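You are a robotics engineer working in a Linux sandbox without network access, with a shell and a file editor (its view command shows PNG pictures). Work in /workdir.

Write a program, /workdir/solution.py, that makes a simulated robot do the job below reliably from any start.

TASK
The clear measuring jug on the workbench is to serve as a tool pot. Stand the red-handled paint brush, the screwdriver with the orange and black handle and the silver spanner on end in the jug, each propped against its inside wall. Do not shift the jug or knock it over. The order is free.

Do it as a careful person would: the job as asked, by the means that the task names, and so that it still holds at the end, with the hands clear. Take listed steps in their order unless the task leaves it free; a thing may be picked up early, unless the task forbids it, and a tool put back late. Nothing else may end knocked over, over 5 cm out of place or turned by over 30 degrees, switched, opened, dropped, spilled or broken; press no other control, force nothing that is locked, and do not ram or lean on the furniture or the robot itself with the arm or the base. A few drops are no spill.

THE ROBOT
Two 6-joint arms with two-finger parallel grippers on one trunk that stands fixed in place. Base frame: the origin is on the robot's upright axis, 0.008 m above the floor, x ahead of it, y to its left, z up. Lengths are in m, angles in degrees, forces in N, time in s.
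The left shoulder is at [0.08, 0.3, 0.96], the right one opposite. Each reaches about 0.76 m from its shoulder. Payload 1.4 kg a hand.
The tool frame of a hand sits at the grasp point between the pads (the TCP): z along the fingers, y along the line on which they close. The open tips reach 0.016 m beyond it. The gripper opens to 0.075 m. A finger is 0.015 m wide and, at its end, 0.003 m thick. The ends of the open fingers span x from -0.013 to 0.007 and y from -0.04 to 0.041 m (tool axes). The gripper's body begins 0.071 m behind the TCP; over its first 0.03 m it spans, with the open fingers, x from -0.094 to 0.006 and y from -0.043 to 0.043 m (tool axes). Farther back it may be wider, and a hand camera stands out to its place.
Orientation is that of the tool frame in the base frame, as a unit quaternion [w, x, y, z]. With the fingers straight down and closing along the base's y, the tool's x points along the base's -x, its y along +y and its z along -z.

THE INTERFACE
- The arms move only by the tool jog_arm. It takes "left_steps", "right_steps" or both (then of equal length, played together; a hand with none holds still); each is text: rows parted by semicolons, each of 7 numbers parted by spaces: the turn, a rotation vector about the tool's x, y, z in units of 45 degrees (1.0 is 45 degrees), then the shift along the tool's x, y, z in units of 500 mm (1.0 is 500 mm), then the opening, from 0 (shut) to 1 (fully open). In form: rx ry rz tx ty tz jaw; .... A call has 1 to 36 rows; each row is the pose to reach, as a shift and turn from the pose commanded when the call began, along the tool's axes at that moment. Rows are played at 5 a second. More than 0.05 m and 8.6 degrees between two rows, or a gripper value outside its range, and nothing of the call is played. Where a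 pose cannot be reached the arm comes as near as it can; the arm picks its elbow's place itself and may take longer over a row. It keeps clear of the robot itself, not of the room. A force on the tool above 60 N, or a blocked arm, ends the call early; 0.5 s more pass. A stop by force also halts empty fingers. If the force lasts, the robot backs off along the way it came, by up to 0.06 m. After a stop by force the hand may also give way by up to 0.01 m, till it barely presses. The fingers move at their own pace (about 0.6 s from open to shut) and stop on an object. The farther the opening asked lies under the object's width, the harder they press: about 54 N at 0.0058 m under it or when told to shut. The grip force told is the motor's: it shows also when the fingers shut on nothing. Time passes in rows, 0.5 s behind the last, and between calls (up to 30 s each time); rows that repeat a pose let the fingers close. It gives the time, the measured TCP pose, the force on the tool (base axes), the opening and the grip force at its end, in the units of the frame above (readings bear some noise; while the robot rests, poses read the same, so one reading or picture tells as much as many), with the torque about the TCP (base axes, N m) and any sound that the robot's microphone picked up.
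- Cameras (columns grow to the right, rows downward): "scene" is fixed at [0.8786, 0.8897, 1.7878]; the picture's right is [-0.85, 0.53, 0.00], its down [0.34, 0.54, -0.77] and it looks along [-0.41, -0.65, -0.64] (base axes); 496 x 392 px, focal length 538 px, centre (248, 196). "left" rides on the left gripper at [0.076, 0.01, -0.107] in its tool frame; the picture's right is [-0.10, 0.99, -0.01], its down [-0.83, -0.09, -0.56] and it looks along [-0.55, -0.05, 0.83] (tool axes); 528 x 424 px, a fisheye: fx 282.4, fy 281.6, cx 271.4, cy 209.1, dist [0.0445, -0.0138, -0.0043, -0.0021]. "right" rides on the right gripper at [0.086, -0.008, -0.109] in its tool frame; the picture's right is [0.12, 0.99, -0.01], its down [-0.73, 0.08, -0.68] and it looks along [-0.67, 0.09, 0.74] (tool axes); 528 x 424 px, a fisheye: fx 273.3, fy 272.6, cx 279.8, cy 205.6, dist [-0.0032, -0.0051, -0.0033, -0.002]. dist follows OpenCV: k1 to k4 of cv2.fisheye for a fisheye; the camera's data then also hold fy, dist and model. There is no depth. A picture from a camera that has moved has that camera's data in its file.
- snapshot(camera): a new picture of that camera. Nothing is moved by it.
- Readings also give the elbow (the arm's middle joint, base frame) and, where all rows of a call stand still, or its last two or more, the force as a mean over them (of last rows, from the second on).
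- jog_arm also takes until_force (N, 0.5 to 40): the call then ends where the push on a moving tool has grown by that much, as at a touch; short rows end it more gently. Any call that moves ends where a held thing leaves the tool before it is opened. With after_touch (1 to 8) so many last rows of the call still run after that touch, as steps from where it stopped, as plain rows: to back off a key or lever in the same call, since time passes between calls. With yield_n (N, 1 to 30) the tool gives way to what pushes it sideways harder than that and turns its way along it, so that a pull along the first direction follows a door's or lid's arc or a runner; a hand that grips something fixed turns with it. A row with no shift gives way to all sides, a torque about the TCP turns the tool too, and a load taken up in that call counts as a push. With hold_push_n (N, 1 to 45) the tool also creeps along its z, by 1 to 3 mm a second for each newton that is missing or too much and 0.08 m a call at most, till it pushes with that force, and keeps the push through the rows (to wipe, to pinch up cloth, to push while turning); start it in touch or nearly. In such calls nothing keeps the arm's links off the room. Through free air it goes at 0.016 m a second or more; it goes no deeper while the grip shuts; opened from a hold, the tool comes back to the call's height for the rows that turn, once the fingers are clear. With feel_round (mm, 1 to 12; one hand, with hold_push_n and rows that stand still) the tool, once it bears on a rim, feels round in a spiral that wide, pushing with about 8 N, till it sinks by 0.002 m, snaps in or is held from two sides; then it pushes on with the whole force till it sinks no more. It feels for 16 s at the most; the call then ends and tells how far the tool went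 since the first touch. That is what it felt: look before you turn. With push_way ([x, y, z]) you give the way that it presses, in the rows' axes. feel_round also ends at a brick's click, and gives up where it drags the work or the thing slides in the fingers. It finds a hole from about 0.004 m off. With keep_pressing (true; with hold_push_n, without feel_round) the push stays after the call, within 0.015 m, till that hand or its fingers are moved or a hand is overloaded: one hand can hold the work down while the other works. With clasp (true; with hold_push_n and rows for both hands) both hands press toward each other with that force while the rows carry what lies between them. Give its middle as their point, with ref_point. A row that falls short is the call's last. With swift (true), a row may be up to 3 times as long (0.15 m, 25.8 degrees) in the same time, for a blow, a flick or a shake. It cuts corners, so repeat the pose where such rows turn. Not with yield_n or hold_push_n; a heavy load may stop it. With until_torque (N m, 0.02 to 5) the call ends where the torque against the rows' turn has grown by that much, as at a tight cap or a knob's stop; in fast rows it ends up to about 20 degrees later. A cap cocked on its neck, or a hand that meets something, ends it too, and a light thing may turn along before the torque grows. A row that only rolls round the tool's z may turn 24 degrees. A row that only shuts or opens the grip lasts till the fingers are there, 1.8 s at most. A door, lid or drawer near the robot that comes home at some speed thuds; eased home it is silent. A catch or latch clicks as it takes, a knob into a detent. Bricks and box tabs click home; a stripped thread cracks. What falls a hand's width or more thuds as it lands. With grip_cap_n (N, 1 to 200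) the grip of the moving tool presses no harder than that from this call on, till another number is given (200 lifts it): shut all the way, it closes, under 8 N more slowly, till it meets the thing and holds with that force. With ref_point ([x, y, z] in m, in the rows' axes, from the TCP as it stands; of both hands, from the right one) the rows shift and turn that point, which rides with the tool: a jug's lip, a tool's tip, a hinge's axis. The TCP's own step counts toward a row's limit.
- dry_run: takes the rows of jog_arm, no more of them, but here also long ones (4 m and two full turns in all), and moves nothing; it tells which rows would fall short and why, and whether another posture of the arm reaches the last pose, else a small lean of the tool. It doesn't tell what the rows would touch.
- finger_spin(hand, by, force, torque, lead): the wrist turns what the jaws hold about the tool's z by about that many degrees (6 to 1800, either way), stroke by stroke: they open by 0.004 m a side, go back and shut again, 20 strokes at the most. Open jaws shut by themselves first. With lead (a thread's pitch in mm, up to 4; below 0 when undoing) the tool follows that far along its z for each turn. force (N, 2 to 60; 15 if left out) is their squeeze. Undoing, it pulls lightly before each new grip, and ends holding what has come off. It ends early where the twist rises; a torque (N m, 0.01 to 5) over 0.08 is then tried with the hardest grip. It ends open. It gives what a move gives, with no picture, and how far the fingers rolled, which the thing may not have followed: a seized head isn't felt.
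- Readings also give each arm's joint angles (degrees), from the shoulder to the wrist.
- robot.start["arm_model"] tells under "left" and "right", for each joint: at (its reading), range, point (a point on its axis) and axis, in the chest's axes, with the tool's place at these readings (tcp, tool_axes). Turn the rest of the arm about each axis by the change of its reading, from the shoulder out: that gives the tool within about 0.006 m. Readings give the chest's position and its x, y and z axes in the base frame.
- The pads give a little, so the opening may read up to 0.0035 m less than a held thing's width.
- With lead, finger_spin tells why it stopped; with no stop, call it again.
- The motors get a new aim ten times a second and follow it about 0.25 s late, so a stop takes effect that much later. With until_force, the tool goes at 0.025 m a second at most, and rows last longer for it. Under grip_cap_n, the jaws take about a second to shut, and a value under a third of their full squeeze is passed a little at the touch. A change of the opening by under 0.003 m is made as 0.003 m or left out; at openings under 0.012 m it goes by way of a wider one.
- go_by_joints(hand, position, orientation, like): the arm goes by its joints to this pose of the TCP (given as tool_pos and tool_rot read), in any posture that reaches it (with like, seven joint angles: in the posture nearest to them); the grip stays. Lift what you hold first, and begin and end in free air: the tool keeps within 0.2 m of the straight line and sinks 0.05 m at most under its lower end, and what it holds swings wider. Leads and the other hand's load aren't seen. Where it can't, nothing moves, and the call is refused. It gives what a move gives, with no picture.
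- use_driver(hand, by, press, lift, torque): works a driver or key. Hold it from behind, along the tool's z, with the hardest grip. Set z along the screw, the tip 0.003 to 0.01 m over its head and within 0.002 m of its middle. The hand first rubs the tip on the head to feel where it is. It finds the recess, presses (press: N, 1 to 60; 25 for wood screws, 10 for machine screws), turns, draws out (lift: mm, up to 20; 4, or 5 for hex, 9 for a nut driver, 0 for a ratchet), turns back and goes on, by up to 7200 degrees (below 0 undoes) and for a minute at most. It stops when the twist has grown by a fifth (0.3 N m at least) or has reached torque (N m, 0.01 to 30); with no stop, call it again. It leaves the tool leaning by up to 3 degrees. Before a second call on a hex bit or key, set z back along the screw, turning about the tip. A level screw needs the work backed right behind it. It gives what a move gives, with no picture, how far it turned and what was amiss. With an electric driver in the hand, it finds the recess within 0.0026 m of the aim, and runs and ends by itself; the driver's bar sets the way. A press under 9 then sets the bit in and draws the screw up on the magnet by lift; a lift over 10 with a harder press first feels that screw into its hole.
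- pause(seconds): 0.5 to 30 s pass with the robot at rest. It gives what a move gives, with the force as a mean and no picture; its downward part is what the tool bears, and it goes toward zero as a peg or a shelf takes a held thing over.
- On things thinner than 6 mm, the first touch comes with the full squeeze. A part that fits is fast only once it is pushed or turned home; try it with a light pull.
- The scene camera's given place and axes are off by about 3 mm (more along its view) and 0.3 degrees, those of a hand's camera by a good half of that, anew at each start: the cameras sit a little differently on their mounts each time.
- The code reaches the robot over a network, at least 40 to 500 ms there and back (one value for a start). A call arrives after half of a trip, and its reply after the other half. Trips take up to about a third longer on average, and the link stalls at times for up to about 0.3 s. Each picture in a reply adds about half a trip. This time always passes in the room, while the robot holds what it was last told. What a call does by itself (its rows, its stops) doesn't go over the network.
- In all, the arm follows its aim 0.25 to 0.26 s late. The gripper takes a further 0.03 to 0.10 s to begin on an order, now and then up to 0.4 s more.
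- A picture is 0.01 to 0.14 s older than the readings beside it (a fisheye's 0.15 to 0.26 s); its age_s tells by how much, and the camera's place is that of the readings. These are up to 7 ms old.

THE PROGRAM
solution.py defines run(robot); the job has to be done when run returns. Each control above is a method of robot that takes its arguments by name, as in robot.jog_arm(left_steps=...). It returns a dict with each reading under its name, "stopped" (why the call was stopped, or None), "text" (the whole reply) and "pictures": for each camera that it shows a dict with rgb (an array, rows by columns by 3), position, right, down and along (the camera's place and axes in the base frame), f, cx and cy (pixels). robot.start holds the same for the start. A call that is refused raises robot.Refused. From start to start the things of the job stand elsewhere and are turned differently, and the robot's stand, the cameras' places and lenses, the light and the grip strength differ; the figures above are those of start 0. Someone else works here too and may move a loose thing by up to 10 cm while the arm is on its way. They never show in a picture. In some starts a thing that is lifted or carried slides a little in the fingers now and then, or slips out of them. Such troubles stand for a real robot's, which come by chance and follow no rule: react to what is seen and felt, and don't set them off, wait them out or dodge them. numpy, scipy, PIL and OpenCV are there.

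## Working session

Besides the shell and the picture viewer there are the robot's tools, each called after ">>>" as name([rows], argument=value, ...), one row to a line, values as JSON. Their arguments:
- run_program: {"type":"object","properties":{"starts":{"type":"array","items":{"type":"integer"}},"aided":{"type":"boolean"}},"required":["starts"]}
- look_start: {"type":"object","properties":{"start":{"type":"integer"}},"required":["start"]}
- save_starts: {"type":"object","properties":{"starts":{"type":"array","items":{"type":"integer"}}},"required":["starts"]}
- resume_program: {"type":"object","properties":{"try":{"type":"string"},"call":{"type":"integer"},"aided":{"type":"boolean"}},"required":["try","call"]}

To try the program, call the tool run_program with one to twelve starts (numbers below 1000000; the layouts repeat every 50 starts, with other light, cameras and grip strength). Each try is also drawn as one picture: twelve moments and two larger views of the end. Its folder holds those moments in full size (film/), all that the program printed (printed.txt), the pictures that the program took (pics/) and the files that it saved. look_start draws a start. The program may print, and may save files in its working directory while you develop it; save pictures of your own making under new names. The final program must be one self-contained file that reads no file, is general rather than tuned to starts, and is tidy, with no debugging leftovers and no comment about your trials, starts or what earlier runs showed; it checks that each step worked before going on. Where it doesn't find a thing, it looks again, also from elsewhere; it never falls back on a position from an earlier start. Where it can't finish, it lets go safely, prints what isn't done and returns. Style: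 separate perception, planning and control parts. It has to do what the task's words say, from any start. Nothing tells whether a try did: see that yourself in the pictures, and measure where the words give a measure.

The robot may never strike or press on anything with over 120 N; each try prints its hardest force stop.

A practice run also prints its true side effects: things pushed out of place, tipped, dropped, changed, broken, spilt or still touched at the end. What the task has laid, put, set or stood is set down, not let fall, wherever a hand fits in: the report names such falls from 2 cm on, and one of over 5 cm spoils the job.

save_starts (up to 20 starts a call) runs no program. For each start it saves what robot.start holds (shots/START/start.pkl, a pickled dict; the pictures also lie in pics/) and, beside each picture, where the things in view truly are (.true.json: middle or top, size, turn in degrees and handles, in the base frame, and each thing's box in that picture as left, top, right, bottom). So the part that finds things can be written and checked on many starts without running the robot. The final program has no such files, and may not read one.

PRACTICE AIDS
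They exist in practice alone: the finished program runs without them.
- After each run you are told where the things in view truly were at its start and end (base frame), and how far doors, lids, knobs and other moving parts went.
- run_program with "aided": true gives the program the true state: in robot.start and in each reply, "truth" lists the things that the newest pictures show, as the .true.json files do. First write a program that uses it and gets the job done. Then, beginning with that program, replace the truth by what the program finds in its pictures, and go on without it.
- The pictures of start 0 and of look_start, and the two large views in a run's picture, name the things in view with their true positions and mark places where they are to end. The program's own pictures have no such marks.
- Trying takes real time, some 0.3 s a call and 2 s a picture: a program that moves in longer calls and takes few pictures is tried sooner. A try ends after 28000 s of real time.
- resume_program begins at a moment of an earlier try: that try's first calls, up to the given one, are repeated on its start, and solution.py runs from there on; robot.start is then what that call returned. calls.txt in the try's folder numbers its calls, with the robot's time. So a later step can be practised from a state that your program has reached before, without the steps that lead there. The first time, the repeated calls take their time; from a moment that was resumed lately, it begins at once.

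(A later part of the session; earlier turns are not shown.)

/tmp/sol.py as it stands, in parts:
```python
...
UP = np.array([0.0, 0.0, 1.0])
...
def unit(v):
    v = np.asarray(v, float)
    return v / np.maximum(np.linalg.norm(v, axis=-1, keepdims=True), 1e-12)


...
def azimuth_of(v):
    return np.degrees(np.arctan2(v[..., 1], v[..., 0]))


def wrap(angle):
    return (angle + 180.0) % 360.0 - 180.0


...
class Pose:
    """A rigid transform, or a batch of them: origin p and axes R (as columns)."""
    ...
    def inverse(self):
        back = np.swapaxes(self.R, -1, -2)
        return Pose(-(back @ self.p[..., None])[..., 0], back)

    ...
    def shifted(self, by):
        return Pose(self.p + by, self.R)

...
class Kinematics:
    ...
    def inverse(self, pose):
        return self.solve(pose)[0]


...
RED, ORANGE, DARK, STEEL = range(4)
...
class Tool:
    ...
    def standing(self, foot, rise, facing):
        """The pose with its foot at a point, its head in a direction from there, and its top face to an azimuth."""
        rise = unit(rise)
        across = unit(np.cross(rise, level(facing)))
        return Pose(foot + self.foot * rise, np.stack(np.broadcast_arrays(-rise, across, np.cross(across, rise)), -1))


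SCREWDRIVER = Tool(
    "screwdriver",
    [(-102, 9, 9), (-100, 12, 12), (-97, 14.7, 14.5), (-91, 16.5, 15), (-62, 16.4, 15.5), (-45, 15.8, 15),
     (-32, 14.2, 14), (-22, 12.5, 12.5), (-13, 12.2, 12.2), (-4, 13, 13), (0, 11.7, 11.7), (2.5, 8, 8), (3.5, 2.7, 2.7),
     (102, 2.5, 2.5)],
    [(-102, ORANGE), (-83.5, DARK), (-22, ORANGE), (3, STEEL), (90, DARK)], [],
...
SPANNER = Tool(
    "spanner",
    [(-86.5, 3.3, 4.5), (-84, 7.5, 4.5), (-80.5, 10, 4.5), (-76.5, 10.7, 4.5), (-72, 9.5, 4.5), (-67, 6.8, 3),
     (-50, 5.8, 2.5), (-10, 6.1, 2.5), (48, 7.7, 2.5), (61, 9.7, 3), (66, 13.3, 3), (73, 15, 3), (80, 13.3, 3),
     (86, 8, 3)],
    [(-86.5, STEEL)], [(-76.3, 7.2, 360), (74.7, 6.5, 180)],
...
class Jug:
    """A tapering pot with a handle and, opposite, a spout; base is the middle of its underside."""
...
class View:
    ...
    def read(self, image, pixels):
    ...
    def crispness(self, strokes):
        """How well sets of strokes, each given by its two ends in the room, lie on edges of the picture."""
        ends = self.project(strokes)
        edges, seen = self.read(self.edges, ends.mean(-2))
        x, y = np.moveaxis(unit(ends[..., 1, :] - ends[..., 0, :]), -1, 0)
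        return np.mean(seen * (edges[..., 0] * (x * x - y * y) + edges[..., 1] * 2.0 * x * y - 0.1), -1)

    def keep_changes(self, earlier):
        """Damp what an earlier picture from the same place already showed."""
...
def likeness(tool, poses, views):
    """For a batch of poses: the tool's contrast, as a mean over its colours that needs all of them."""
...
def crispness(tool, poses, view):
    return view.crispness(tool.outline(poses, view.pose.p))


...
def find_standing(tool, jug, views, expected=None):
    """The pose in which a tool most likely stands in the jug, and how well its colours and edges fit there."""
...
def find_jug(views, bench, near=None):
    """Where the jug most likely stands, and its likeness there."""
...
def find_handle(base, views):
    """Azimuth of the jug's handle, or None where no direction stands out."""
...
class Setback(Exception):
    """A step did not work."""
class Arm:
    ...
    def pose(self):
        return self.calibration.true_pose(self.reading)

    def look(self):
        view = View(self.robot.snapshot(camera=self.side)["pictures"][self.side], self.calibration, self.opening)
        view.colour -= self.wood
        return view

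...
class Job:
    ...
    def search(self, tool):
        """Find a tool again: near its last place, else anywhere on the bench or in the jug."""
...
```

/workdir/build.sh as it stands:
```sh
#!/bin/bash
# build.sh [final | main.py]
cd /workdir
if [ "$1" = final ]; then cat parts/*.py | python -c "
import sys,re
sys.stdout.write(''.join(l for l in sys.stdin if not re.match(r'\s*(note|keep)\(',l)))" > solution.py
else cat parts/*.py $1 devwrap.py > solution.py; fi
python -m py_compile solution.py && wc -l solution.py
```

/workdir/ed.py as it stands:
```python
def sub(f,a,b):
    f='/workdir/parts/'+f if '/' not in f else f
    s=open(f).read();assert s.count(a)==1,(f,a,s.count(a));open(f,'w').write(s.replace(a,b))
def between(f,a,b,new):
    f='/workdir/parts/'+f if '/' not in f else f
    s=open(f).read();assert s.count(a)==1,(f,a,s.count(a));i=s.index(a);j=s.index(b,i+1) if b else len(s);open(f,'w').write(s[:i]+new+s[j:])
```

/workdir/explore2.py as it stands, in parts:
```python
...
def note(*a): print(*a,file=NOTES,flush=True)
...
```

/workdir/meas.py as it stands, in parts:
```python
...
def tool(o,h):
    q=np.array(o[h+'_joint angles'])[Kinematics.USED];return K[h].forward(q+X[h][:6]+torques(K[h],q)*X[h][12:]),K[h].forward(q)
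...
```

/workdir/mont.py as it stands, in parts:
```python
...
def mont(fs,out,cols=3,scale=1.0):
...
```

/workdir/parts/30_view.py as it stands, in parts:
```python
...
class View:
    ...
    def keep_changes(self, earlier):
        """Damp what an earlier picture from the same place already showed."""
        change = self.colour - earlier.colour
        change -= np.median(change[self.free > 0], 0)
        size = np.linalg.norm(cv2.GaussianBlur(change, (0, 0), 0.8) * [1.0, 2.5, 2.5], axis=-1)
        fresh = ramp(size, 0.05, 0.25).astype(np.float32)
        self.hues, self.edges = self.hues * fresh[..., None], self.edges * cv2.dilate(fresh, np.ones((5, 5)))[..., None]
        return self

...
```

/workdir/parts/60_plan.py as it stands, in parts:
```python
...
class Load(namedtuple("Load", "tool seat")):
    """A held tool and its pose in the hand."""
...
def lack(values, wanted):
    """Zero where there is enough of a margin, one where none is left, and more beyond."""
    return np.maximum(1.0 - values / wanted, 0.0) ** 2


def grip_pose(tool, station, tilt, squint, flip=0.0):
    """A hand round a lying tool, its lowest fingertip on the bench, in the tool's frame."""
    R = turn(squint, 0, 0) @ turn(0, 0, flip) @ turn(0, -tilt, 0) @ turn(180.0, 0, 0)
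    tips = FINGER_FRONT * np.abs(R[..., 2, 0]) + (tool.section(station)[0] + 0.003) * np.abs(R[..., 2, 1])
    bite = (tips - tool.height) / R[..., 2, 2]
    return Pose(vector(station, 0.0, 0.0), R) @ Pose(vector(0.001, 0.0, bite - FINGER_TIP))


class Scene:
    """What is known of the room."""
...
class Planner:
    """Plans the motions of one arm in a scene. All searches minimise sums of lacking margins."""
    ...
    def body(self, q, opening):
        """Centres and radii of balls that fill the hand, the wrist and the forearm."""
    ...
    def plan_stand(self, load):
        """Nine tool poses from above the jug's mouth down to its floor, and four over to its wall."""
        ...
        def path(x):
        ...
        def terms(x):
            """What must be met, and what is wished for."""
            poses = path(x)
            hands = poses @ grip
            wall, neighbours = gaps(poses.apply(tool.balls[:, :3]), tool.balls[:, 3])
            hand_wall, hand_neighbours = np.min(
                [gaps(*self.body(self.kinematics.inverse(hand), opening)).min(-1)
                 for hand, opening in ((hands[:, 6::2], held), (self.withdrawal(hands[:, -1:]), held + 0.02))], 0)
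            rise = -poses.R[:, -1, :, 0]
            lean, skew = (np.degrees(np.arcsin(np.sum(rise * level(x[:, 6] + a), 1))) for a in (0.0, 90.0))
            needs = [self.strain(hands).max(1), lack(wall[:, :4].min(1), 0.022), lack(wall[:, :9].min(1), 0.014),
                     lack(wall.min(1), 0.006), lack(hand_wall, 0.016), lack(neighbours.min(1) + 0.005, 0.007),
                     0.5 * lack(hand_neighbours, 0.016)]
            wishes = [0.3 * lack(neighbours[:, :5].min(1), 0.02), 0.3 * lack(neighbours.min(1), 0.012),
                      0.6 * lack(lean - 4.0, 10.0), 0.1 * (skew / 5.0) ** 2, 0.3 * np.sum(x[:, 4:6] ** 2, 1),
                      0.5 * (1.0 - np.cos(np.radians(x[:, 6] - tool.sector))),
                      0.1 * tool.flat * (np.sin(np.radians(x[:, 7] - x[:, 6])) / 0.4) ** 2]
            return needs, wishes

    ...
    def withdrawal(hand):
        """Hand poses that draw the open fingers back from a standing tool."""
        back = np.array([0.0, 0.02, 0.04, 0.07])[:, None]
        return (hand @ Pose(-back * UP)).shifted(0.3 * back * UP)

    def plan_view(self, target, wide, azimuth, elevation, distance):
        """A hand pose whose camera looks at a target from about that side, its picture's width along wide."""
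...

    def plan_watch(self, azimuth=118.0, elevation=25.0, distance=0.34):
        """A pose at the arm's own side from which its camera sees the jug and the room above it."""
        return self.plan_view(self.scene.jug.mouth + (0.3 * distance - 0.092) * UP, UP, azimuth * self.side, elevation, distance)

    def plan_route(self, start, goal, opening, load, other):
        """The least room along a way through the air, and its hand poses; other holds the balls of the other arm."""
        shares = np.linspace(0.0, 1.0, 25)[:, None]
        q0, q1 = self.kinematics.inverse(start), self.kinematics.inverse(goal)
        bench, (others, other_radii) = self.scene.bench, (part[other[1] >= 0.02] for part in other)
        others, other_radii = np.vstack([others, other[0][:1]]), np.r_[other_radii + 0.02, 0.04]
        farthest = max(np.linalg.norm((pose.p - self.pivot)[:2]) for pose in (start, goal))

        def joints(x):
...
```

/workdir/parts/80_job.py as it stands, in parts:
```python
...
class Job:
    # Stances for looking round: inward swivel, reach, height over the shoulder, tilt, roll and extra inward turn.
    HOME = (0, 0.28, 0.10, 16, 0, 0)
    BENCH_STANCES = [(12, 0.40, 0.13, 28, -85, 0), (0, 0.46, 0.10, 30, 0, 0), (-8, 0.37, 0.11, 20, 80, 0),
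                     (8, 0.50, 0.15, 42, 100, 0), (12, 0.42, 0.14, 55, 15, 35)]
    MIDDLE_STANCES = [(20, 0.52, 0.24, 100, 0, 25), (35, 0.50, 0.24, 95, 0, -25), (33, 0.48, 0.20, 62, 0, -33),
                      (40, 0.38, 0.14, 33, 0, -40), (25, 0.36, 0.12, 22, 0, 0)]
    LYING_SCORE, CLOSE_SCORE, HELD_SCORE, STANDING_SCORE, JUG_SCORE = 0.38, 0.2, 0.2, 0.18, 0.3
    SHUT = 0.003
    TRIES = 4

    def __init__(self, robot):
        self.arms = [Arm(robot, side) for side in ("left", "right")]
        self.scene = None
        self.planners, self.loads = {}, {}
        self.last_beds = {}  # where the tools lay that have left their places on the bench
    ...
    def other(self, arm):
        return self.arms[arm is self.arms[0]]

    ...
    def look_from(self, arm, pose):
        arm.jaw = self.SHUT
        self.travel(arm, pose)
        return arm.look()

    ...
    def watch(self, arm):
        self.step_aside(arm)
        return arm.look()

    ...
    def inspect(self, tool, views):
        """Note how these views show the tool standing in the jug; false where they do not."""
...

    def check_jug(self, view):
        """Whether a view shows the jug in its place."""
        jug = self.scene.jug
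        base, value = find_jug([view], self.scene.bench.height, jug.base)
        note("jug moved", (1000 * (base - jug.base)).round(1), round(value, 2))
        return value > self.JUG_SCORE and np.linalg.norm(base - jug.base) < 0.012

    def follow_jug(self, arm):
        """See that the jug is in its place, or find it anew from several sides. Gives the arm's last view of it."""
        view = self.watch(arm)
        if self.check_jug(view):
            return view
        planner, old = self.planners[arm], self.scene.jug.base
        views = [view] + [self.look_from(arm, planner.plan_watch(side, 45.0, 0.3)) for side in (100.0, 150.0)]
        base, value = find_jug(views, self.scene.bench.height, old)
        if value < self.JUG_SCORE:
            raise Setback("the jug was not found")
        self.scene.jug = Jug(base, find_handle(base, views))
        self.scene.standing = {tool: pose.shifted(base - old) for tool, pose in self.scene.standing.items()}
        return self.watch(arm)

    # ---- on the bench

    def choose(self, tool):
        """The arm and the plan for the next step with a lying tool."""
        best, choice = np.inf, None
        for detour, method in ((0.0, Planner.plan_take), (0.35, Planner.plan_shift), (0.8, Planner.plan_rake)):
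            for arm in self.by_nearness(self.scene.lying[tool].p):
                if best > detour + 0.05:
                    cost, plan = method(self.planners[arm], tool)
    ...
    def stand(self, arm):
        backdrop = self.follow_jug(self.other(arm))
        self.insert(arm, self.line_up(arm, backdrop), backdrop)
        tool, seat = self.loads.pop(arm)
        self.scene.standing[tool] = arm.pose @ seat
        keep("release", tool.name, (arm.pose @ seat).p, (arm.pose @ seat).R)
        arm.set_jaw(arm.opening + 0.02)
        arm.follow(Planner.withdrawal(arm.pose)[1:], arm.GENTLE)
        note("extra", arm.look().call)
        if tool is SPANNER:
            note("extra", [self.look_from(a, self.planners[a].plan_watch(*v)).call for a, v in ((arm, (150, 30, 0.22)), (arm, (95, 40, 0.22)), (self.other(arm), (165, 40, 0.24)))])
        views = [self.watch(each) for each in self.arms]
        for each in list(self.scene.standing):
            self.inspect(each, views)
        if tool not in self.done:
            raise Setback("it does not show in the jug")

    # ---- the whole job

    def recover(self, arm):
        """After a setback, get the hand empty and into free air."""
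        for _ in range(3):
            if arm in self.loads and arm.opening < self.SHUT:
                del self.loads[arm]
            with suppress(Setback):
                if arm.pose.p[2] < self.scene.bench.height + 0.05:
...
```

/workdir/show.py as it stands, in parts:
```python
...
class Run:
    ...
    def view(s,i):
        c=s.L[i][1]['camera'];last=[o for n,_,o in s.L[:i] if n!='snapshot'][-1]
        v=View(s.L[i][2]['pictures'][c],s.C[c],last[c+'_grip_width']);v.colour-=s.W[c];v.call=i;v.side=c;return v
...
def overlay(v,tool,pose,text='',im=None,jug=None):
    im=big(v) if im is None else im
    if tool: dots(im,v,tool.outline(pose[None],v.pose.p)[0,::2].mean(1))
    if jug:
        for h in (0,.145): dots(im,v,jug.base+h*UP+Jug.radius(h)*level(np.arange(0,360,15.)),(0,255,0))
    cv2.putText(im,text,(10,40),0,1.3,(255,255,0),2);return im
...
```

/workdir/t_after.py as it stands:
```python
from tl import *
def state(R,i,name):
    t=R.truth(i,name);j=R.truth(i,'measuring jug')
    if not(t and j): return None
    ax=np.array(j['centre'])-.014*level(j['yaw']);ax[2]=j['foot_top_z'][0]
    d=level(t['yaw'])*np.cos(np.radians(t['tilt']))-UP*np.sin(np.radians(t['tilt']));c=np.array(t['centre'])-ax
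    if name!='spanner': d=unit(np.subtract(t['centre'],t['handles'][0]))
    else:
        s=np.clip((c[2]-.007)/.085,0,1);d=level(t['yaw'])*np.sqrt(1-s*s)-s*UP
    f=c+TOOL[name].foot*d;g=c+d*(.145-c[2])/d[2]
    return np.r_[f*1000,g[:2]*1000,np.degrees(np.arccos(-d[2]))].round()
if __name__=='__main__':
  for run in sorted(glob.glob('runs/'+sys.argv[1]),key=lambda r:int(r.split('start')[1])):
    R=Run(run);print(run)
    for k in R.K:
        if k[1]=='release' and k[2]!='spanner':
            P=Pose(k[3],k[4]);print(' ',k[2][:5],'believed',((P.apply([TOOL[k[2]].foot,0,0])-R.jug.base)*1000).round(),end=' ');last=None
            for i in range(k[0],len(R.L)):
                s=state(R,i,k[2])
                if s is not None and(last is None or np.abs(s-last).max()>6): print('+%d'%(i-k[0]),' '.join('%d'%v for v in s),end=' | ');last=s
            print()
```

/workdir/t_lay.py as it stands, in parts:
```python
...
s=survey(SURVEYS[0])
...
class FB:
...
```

```bash
cd /workdir && python - <<'EOF'
from ed import *
sub('60_plan.py','''                      0.5 * (1.0 - np.cos(np.radians(x[:, 6] - tool.sector))),
''','''                      0.5 * (1.0 - np.cos(np.radians(x[:, 6] - tool.sector))),
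                      0.02 * lack(self.side * wrap(180.0 - x[:, 7]), 10.0),
''')
EOF
cat > t_sp.py <<'EOF'
from t_after import *
ims=[]
for run in sorted(glob.glob('runs/011_*')):
    R=Run(run);txt=open(run+'/notes.txt').read();m=re.search(r'extra \[(.*)\]',txt)
    if not m: continue
    rel=[k for k in R.K if k[1]=='release'][-1];sn=[i for i in range(rel[0],len(R.L)) if R.L[i][0]=='snapshot'][:6];V=[R.view(i) for i in sn];exp=Pose(rel[3],rel[4])
    print(run,state(R,sn[-1],'spanner'))
    for ids in ([0],[1],[2],[3],[4,5],[0,1],[0,1,3],[0,4,5],[0,1,5],[0,1,2,3,4,5]):
        got=[];sol.note=lambda *a:got.extend(a);p,v=find_standing(SPANNER,R.jug,[V[i] for i in ids],exp);print('  ',ids,(got[2][:4]*1000).round(),got[3])
    print('   each',np.round([crispness(SPANNER,p[None],v)[0] for v in V],2),np.round([likeness(SPANNER,p[None],[v])[0] for v in V],2))
    if len(ims)<8: ims+=[overlay(v,SPANNER,p) for v in V[:4]]
mont(ims,'pics/a.png',4,.45)
EOF
python t_sp.py | sed 's/  */ /g'
```

```text
runs/011_start10 [ -3. 11. 6. -25. 50. 18.]
 [0] [ 19. 13. -3. -50.] [0.25 0.21 0.21 0.18 0.2 ]
 [1] [ 6. 3. -31. 41.] [0.24 0.24 0.27 0.25 0.21]
 [2] [ -1. 6. -21. 48.] [0.31 0.19 0.19 0.2 0.26]
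 [3] [ 10. 51. -43. 26.] [0.38 0.38 0.32 0.29 0.11]
 [4, 5] [-22. -5. -43. -25.] [0.21 0.23 0.23 0.16 0.2 ]
 [0, 1] [-23. -6. -38. -33.] [0.15 0.16 0.15 0.14 0.15]
 [0, 1, 3] [-18. 4. -24. 52.] [0.15 0.07 0.1 0.08 0.09]
 [0, 4, 5] [-14. -9. -21. 39.] [0.19 0.17 0.17 0.19 0.16]
 [0, 1, 5] [-15. 1. -22. 40.] [0.16 0.16 0.14 0.1 0.15]
 [0, 1, 2, 3, 4, 5] [-20. -2. -25. 47.] [0.09 0.07 0.09 0.08 0.08]
 each [0.03 0.07 0.05 0.16 0.08 0.14] [ 0.08 -0.03 0.1 -0.11 0.1 -0.07]
runs/011_start13 [ -2. 6. 6. -20. 52. 20.]
 [0] [ 13. -41. -22. 39.] [0.24 0.3 0.1 0.3 0.23]
 [1] [ 8. 3. -32. 33.] [0.22 0.32 0.31 0.41 0.18]
 [2] [-10. -43. -22. 59.] [0.26 0.22 0.24 0.31 0.18]
 [3] [ 1. 15. -20. 47.] [0.41 0.27 0.3 0.3 0.4 ]
 [4, 5] [-21. 2. -21. 48.] [0.19 0.19 0.14 0.11 0.14]
 [0, 1] [ 26. -27. -5. -50.] [0.21 0.24 0.11 0.25 0.15]
 [0, 1, 3] [ -8. 2. -20. 48.] [0.21 0.19 0.19 0.09 0.19]
 [0, 4, 5] [-21. 3. -21. 47.] [0.17 0.17 0.1 0.1 0.15]
 [0, 1, 5] [-21. 2. -22. 46.] [0.17 0.15 0.1 0.18 0.14]
 [0, 1, 2, 3, 4, 5] [-21. 2. -21. 45.] [0.13 0.13 0.09 0.06 0.1 ]
 each [0.06 0.15 0.02 0.19 0.07 0.19] [ 0.21 0. 0.09 -0.05 0.02 0.06]
runs/011_start21 [ 8. -5. 6. -28. 44. 23.]
 [0] [-45. -6. -52. -23.] [0.15 0.15 0.23 0.14 0.15]
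 [1] [ 22. -15. -33. 34.] [0.18 0.2 0.19 0.27 0.08]
 [2] [-45. -3. -58. -3.] [0.21 0.12 0.28 0.15 0.09]
 [3] [27. 37. 5. 50.] [0.14 0.11 0.07 0.14 0.05]
 [4, 5] [-36. -14. -48. -23.] [0.19 0.15 0.2 0.12 0.15]
 [0, 1] [-42. -9. -52. -24.] [0.17 0.12 0.1 0.07 0.06]
 [0, 1, 3] [-42. -20. -50. -12.] [0.06 0.08 0.04 0.07 0.04]
 [0, 4, 5] [-42. -25. -50. -28.] [0.18 0.1 0.05 0.07 0.1 ]
 [0, 1, 5] [-41. -27. -50. -30.] [0.12 0.16 0.06 0.03 0.09]
 [0, 1, 2, 3, 4, 5] [-36. -35. -53. -27.] [0.1 0.05 0.01 0.04 0.04]
 each [ 0.11 0.27 0.09 -0.02 0.21 0.04] [ 0.07 -0.1 0.07 -0.04 -0.04 -0.07]
runs/011_start3 [-21. 2. 6. -55. 17. 15.]
 [0] [-28. 7. -53. 17.] [0.34 0.14 0.08 0.09 0.35]
 [1] [50. -6. 43. 21.] [0.34 0.31 0.15 0.33 0.23]
 [2] [ 7. -24. 51. -2.] [0.21 0.19 0.18 0.21 0.14]
 [3] [ 12. 43. -53. 25.] [0.32 0.37 0.17 0.19 0.24]
 [4, 5] [-23. 7. -57. 14.] [0.17 0.18 0.17 0.08 0.17]
 [0, 1] [-26. 6. -54. 17.] [0.26 0.15 0.18 0.11 0.27]
 [0, 1, 3] [-27. 8. -57. 18.] [0.22 0.14 0.15 0.08 0.19]
 [0, 4, 5] [-26. 8. -57. 18.] [0.21 0.08 0.1 0.08 0.21]
 [0, 1, 5] [-24. 6. -55. 17.] [0.26 0.12 0.08 0.05 0.25]
 [0, 1, 2, 3, 4, 5] [-26. 8. -57. 18.] [0.09 0.08 0.16 0.04 0.16]
 each [0.34 0.25 0.06 0.26 0.09 0.15] [ 0. -0.19 -0.05 -0.11 -0.03 0.1 ]
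runs/011_start39 [ -8. 10. 6. -35. 45. 18.]
 [0] [ -9. 41. 35. -37.] [0.21 0.2 0.21 0.18 0.2 ]
 [1] [ 35. -7. -45. 37.] [0.33 0.24 0.3 0.17 0.2 ]
 [2] [-26. -34. -52. 18.] [0.26 0.24 0.24 0.14 0.22]
 [3] [ 18. -25. -10. -53.] [0.2 0.21 0.18 0.21 0.08]
 [4, 5] [-21. -11. -34. 37.] [0.25 0.27 0.25 0.09 0.23]
 [0, 1] [ 45. -17. -42. 31.] [0.22 0.18 0.12 0.08 0.13]
 [0, 1, 3] [-24. -14. -51. -32.] [0.11 0.1 0.12 0.07 0.08]
 [0, 4, 5] [-22. -12. -34. 38.] [0.18 0.2 0.17 0.07 0.18]
 [0, 1, 5] [-14. 11. -36. 30.] [0.22 0.15 0.1 0.09 0.19]
 [0, 1, 2, 3, 4, 5] [-26. -6. -35. 40.] [0.11 0.09 0.1 0.04 0.1 ]
 each [0.05 0.09 0.08 0.03 0.15 0.15] [-0.01 -0.09 0.05 -0.01 0.11 0.14]
```

View /workdir/pics/a.png

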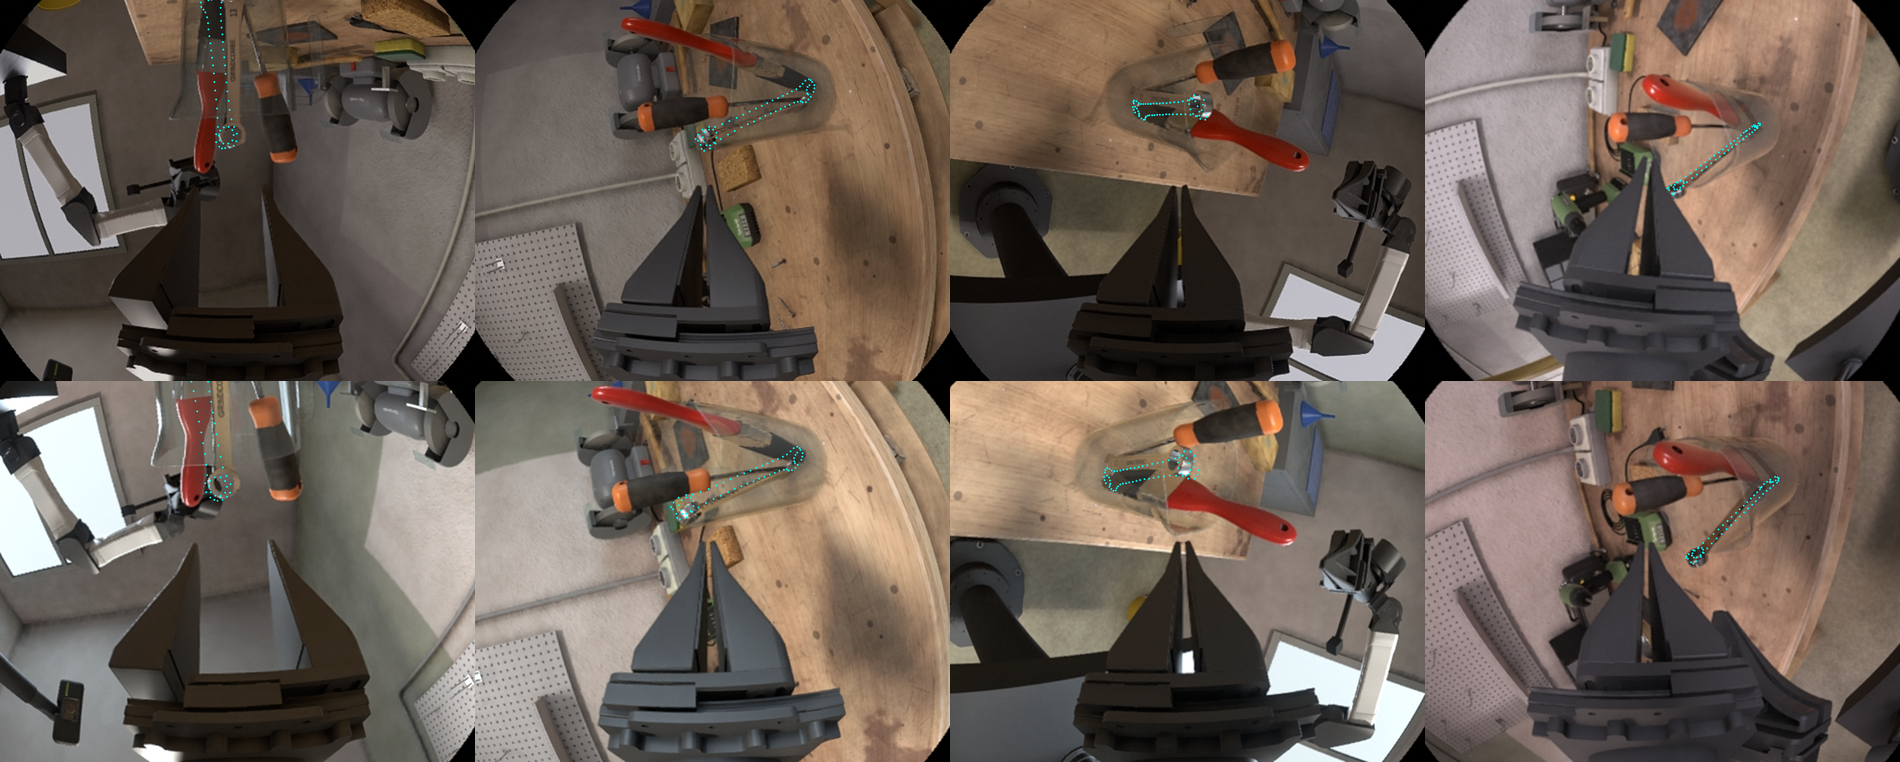

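```bash
cd /workdir && cat > t_sp.py <<'EOF'
from t_after import *
ims=[]
for run in sorted(glob.glob('runs/'+sys.argv[1]),key=lambda r:int(r.split('start')[1])):
    R=Run(run);txt=open(run+'/notes.txt').read()
    rel=[k for k in R.K if k[1]=='release' and k[2]=='spanner']
    if not rel: continue
    rel=rel[-1];exp=Pose(rel[3],rel[4]);rs=[i for i in range(len(R.L)) if R.L[i][0]=='snapshot' and R.L[i][1]['camera']=='right']
    first=[int(m) for m in re.findall(r'\[(\d+)\] stand spanner',txt)][0]
    b=[i for i in rs if i<=first][-1];a=[i for i in rs if i>rel[0]][0];b0=[i for i in rs if i<b][-1]
    got=[];sol.note=lambda *a:got.extend(a);v=R.view(a).keep_changes(R.view(b));p,val=find_standing(SPANNER,R.jug,[v],exp)
    print(run[5:],state(R,a,'spanner'),(got[2][:4]*1000).round(),got[3],'absent %.2f'%find_standing(SPANNER,R.jug,[R.view(b).keep_changes(R.view(b0))],exp)[1])
    ims.append(overlay(v,SPANNER,p)[:420,250:850])
mont(ims,'pics/a.png',4,.7)
EOF
python t_sp.py '009_start?' | sed 's/  */ /g'
```

```text
009_start0 [ -1. 4. 6. -30. 45. 20.] [ 12. 42. -29. 42.] [0.19 0.11 0.12 0.08 0.18] absent 0.12
009_start1 [ -6. 10. 6. -38. 40. 18.] [ 0. 43. -33. 43.] [0.41 0.39 0.39 0.4 0.39] absent 0.01
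009_start2 [ 13. 42. 6. -41. -20. 31.] [ -2. 51. -31. -42.] [0.2 0.19 0.25 0.22 0.14] absent 0.18
009_start5 [ -9. 45. 6. -37. -28. 29.] [ -1. 53. -37. -36.] [0.43 0.22 0.31 0.3 0.17] absent 0.14
009_start6 [ -2. 5. 6. -26. 55. 22.] [ 10. 47. -22. 48.] [0.34 0.35 0.24 0.24 0.31] absent 0.11
009_start7 [-21. 29. 6. -35. 45. 9.] [-23. 37. -34. 38.] [0.11 0.15 0.1 0.13 0.04] absent 0.05
009_start8 [-12. 13. 6. -22. 49. 15.] [ -8. 11. -22. 40.] [0.41 0.34 0.41 0.34 0.42] absent 0.06
```

```bash
cd /workdir && python - <<'EOF'
from ed import *
sub('30_view.py','''        self.hues, self.edges = self.hues * fresh[..., None], self.edges * cv2.dilate(fresh, np.ones((5, 5)))[..., None]
''','''        self.hues = np.maximum(self.hues, np.arange(4) == STEEL) * fresh[..., None]  # steel can mirror any colour
        self.edges = self.edges * cv2.dilate(fresh, np.ones((5, 5)))[..., None]
''')
between('60_plan.py','    def plan_watch(self','    def plan_route','''    def plan_watch(self, azimuth=138.0, elevation=25.0):
        """A pose at the arm's own side from which its camera sees the jug and the room above it."""
        return self.plan_view(self.scene.jug.mouth + 0.01 * UP, UP, azimuth * self.side, elevation, 0.33)

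''')
between('80_job.py','    def check_jug(self, view):','    # ---- on the bench','''    def check_jug(self, view):
        """Whether a view shows the jug in its place."""
        jug = self.scene.jug
        base, value = find_jug([view], self.scene.bench.height, jug.base)
        note("jug moved", (1000 * (base - jug.base)).round(1), round(value, 2))
        return value > self.JUG_SCORE and np.linalg.norm(base - jug.base) < 0.014

    def follow_jug(self, arm):
        """See that the jug is in its place, or find it anew from several sides. Gives the arm's last view of it."""
        view = self.watch(arm)
        if self.check_jug(view):
            return view
        planner, old = self.planners[arm], self.scene.jug.base
        views = [view] + [self.look_from(arm, planner.plan_watch(azimuth, 45.0)) for azimuth in (115.0, 150.0)]
        base, value = find_jug(views, self.scene.bench.height, old)
        if value < self.JUG_SCORE:
            raise Setback("the jug was not found")
        self.scene.jug = Jug(base, find_handle(base, views))
        self.scene.standing = {tool: pose.shifted(base - old) for tool, pose in self.scene.standing.items()}
        return self.watch(arm)

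''')
between('80_job.py','        note("extra", arm.look().call)','    # ---- the whole job','''        views = [self.watch(arm), self.other(arm).look()]
        for each in self.scene.standing:
            self.inspect(each, views)
        if tool not in self.done and not self.inspect(tool, [views[1].keep_changes(backdrop)]):
            raise Setback("it does not show in the jug")

''')
sub('80_job.py','0.38, 0.2, 0.2, 0.18, 0.3','0.38, 0.28, 0.2, 0.25, 0.3')
EOF
python t_sp.py '009_start?' | sed 's/  */ /g'; cat > t_w.py <<'EOF'
from t_lay import *
for jx,jy in ((.42,-.1),(.42,.12),(.5,0),(.64,.04),(.6,-.1),(.55,.135)):
    sc=Scene(FB(.86,.3),Jug([jx,jy,.86],0.),{});out=[]
    for h,o,t in (('left','right',SCREWDRIVER),('right','left',SPANNER)):
        pl=Planner(s.C[h],sc);p=pl.plan_watch();c=(p@s.C[h].mount).p-sc.jug.mouth;q=pl.kinematics.inverse(p);C,r=pl.body(q,.003)
        po=Planner(s.C[o],sc);g=grip_pose(t,t.hold,12,0);path=po.plan_stand(Load(t,g.inverse()))[1];d=[]
        for H in (path@g,Planner.withdrawal(path[-1]@g)):
            C2,r2=po.body(po.kinematics.inverse(H),.03);d.append(np.min(np.linalg.norm(C2[:,:,None]-C,axis=-1)-r-r2[:,None]))
        out.append('az %d el %d d %.2f q %s gap %.2f %.2f'%(azimuth_of(c),np.degrees(np.arcsin(unit(c)[2])),np.linalg.norm(c),q.round().astype(int),*d))
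    print(jx,jy,*out)
EOF
python t_w.py | sed 's/  */ /g'
```

```text
009_start0 [ -1. 4. 6. -30. 45. 20.] [-32. 14. -32. 44.] [0.12 0.11 0.12 0.1 0.1 ] absent 0.11
009_start1 [ -6. 10. 6. -38. 40. 18.] [ -1. 52. -48. -17.] [0.46 0.4 0.42 0.43 0.38] absent 0.04
009_start2 [ 13. 42. 6. -41. -20. 31.] [ 38. 34. 45. -27.] [0.16 0.19 0.21 0.1 0.1 ] absent 0.15
009_start5 [ -9. 45. 6. -37. -28. 29.] [ -0. 54. -37. -37.] [0.48 0.28 0.25 0.21 0.12] absent 0.13
009_start6 [ -2. 5. 6. -26. 55. 22.] [ 7. 38. -22. 46.] [0.29 0.3 0.21 0.22 0.28] absent 0.20
009_start7 [-21. 29. 6. -35. 45. 9.] [-0. 49. 8. 56.] [0.15 0.13 0.11 0.19 0.09] absent 0.05
009_start8 [-12. 13. 6. -22. 49. 15.] [ 5. 47. -39. -14.] [0.44 0.41 0.44 0.5 0.44] absent 0.01
0.42 -0.1 az 138 el 26 d 0.33 q [ 84 -10 117 22 139 -64] gap 0.16 0.16 az -138 el 26 d 0.33 q [-29 -10 110 70 25 18] gap 0.17 0.20
0.42 0.12 az 138 el 26 d 0.33 q [ 65 -64 139 45 123 -79] gap 0.14 0.17 az -138 el 26 d 0.33 q [ 26 -24 128 13 64 83] gap 0.17 0.20
0.5 0 az 138 el 26 d 0.33 q [ 59 -29 132 15 118 -82] gap 0.11 0.12 az -138 el 26 d 0.33 q [ -3 -9 114 26 39 61] gap 0.17 0.20
0.64 0.04 az 138 el 26 d 0.33 q [ 30 -11 122 4 91 -95] gap 0.11 0.15 az -138 el 26 d 0.33 q [ 3 22 81 24 44 67] gap 0.17 0.20
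0.6 -0.1 az 138 el 26 d 0.33 q [ 53 3 108 6 113 -85] gap 0.10 0.13 az -138 el 26 d 0.33 q [-17 21 78 47 30 43] gap 0.17 0.20
0.55 0.135 az 138 el 26 d 0.33 q [ 16 -41 137 18 79 -101] gap 0.14 0.16 az -138 el 26 d 0.33 q [ 19 5 103 11 57 79] gap 0.17 0.20
```

```bash
cd /workdir && python - <<'EOF'
from ed import *
sub('30_view.py','''np.maximum(self.hues, np.arange(4) == STEEL) * fresh[..., None]  # steel can mirror any colour''','''self.hues * fresh[..., None]''')
EOF
./build.sh
```

```text
1653 solution.py
```

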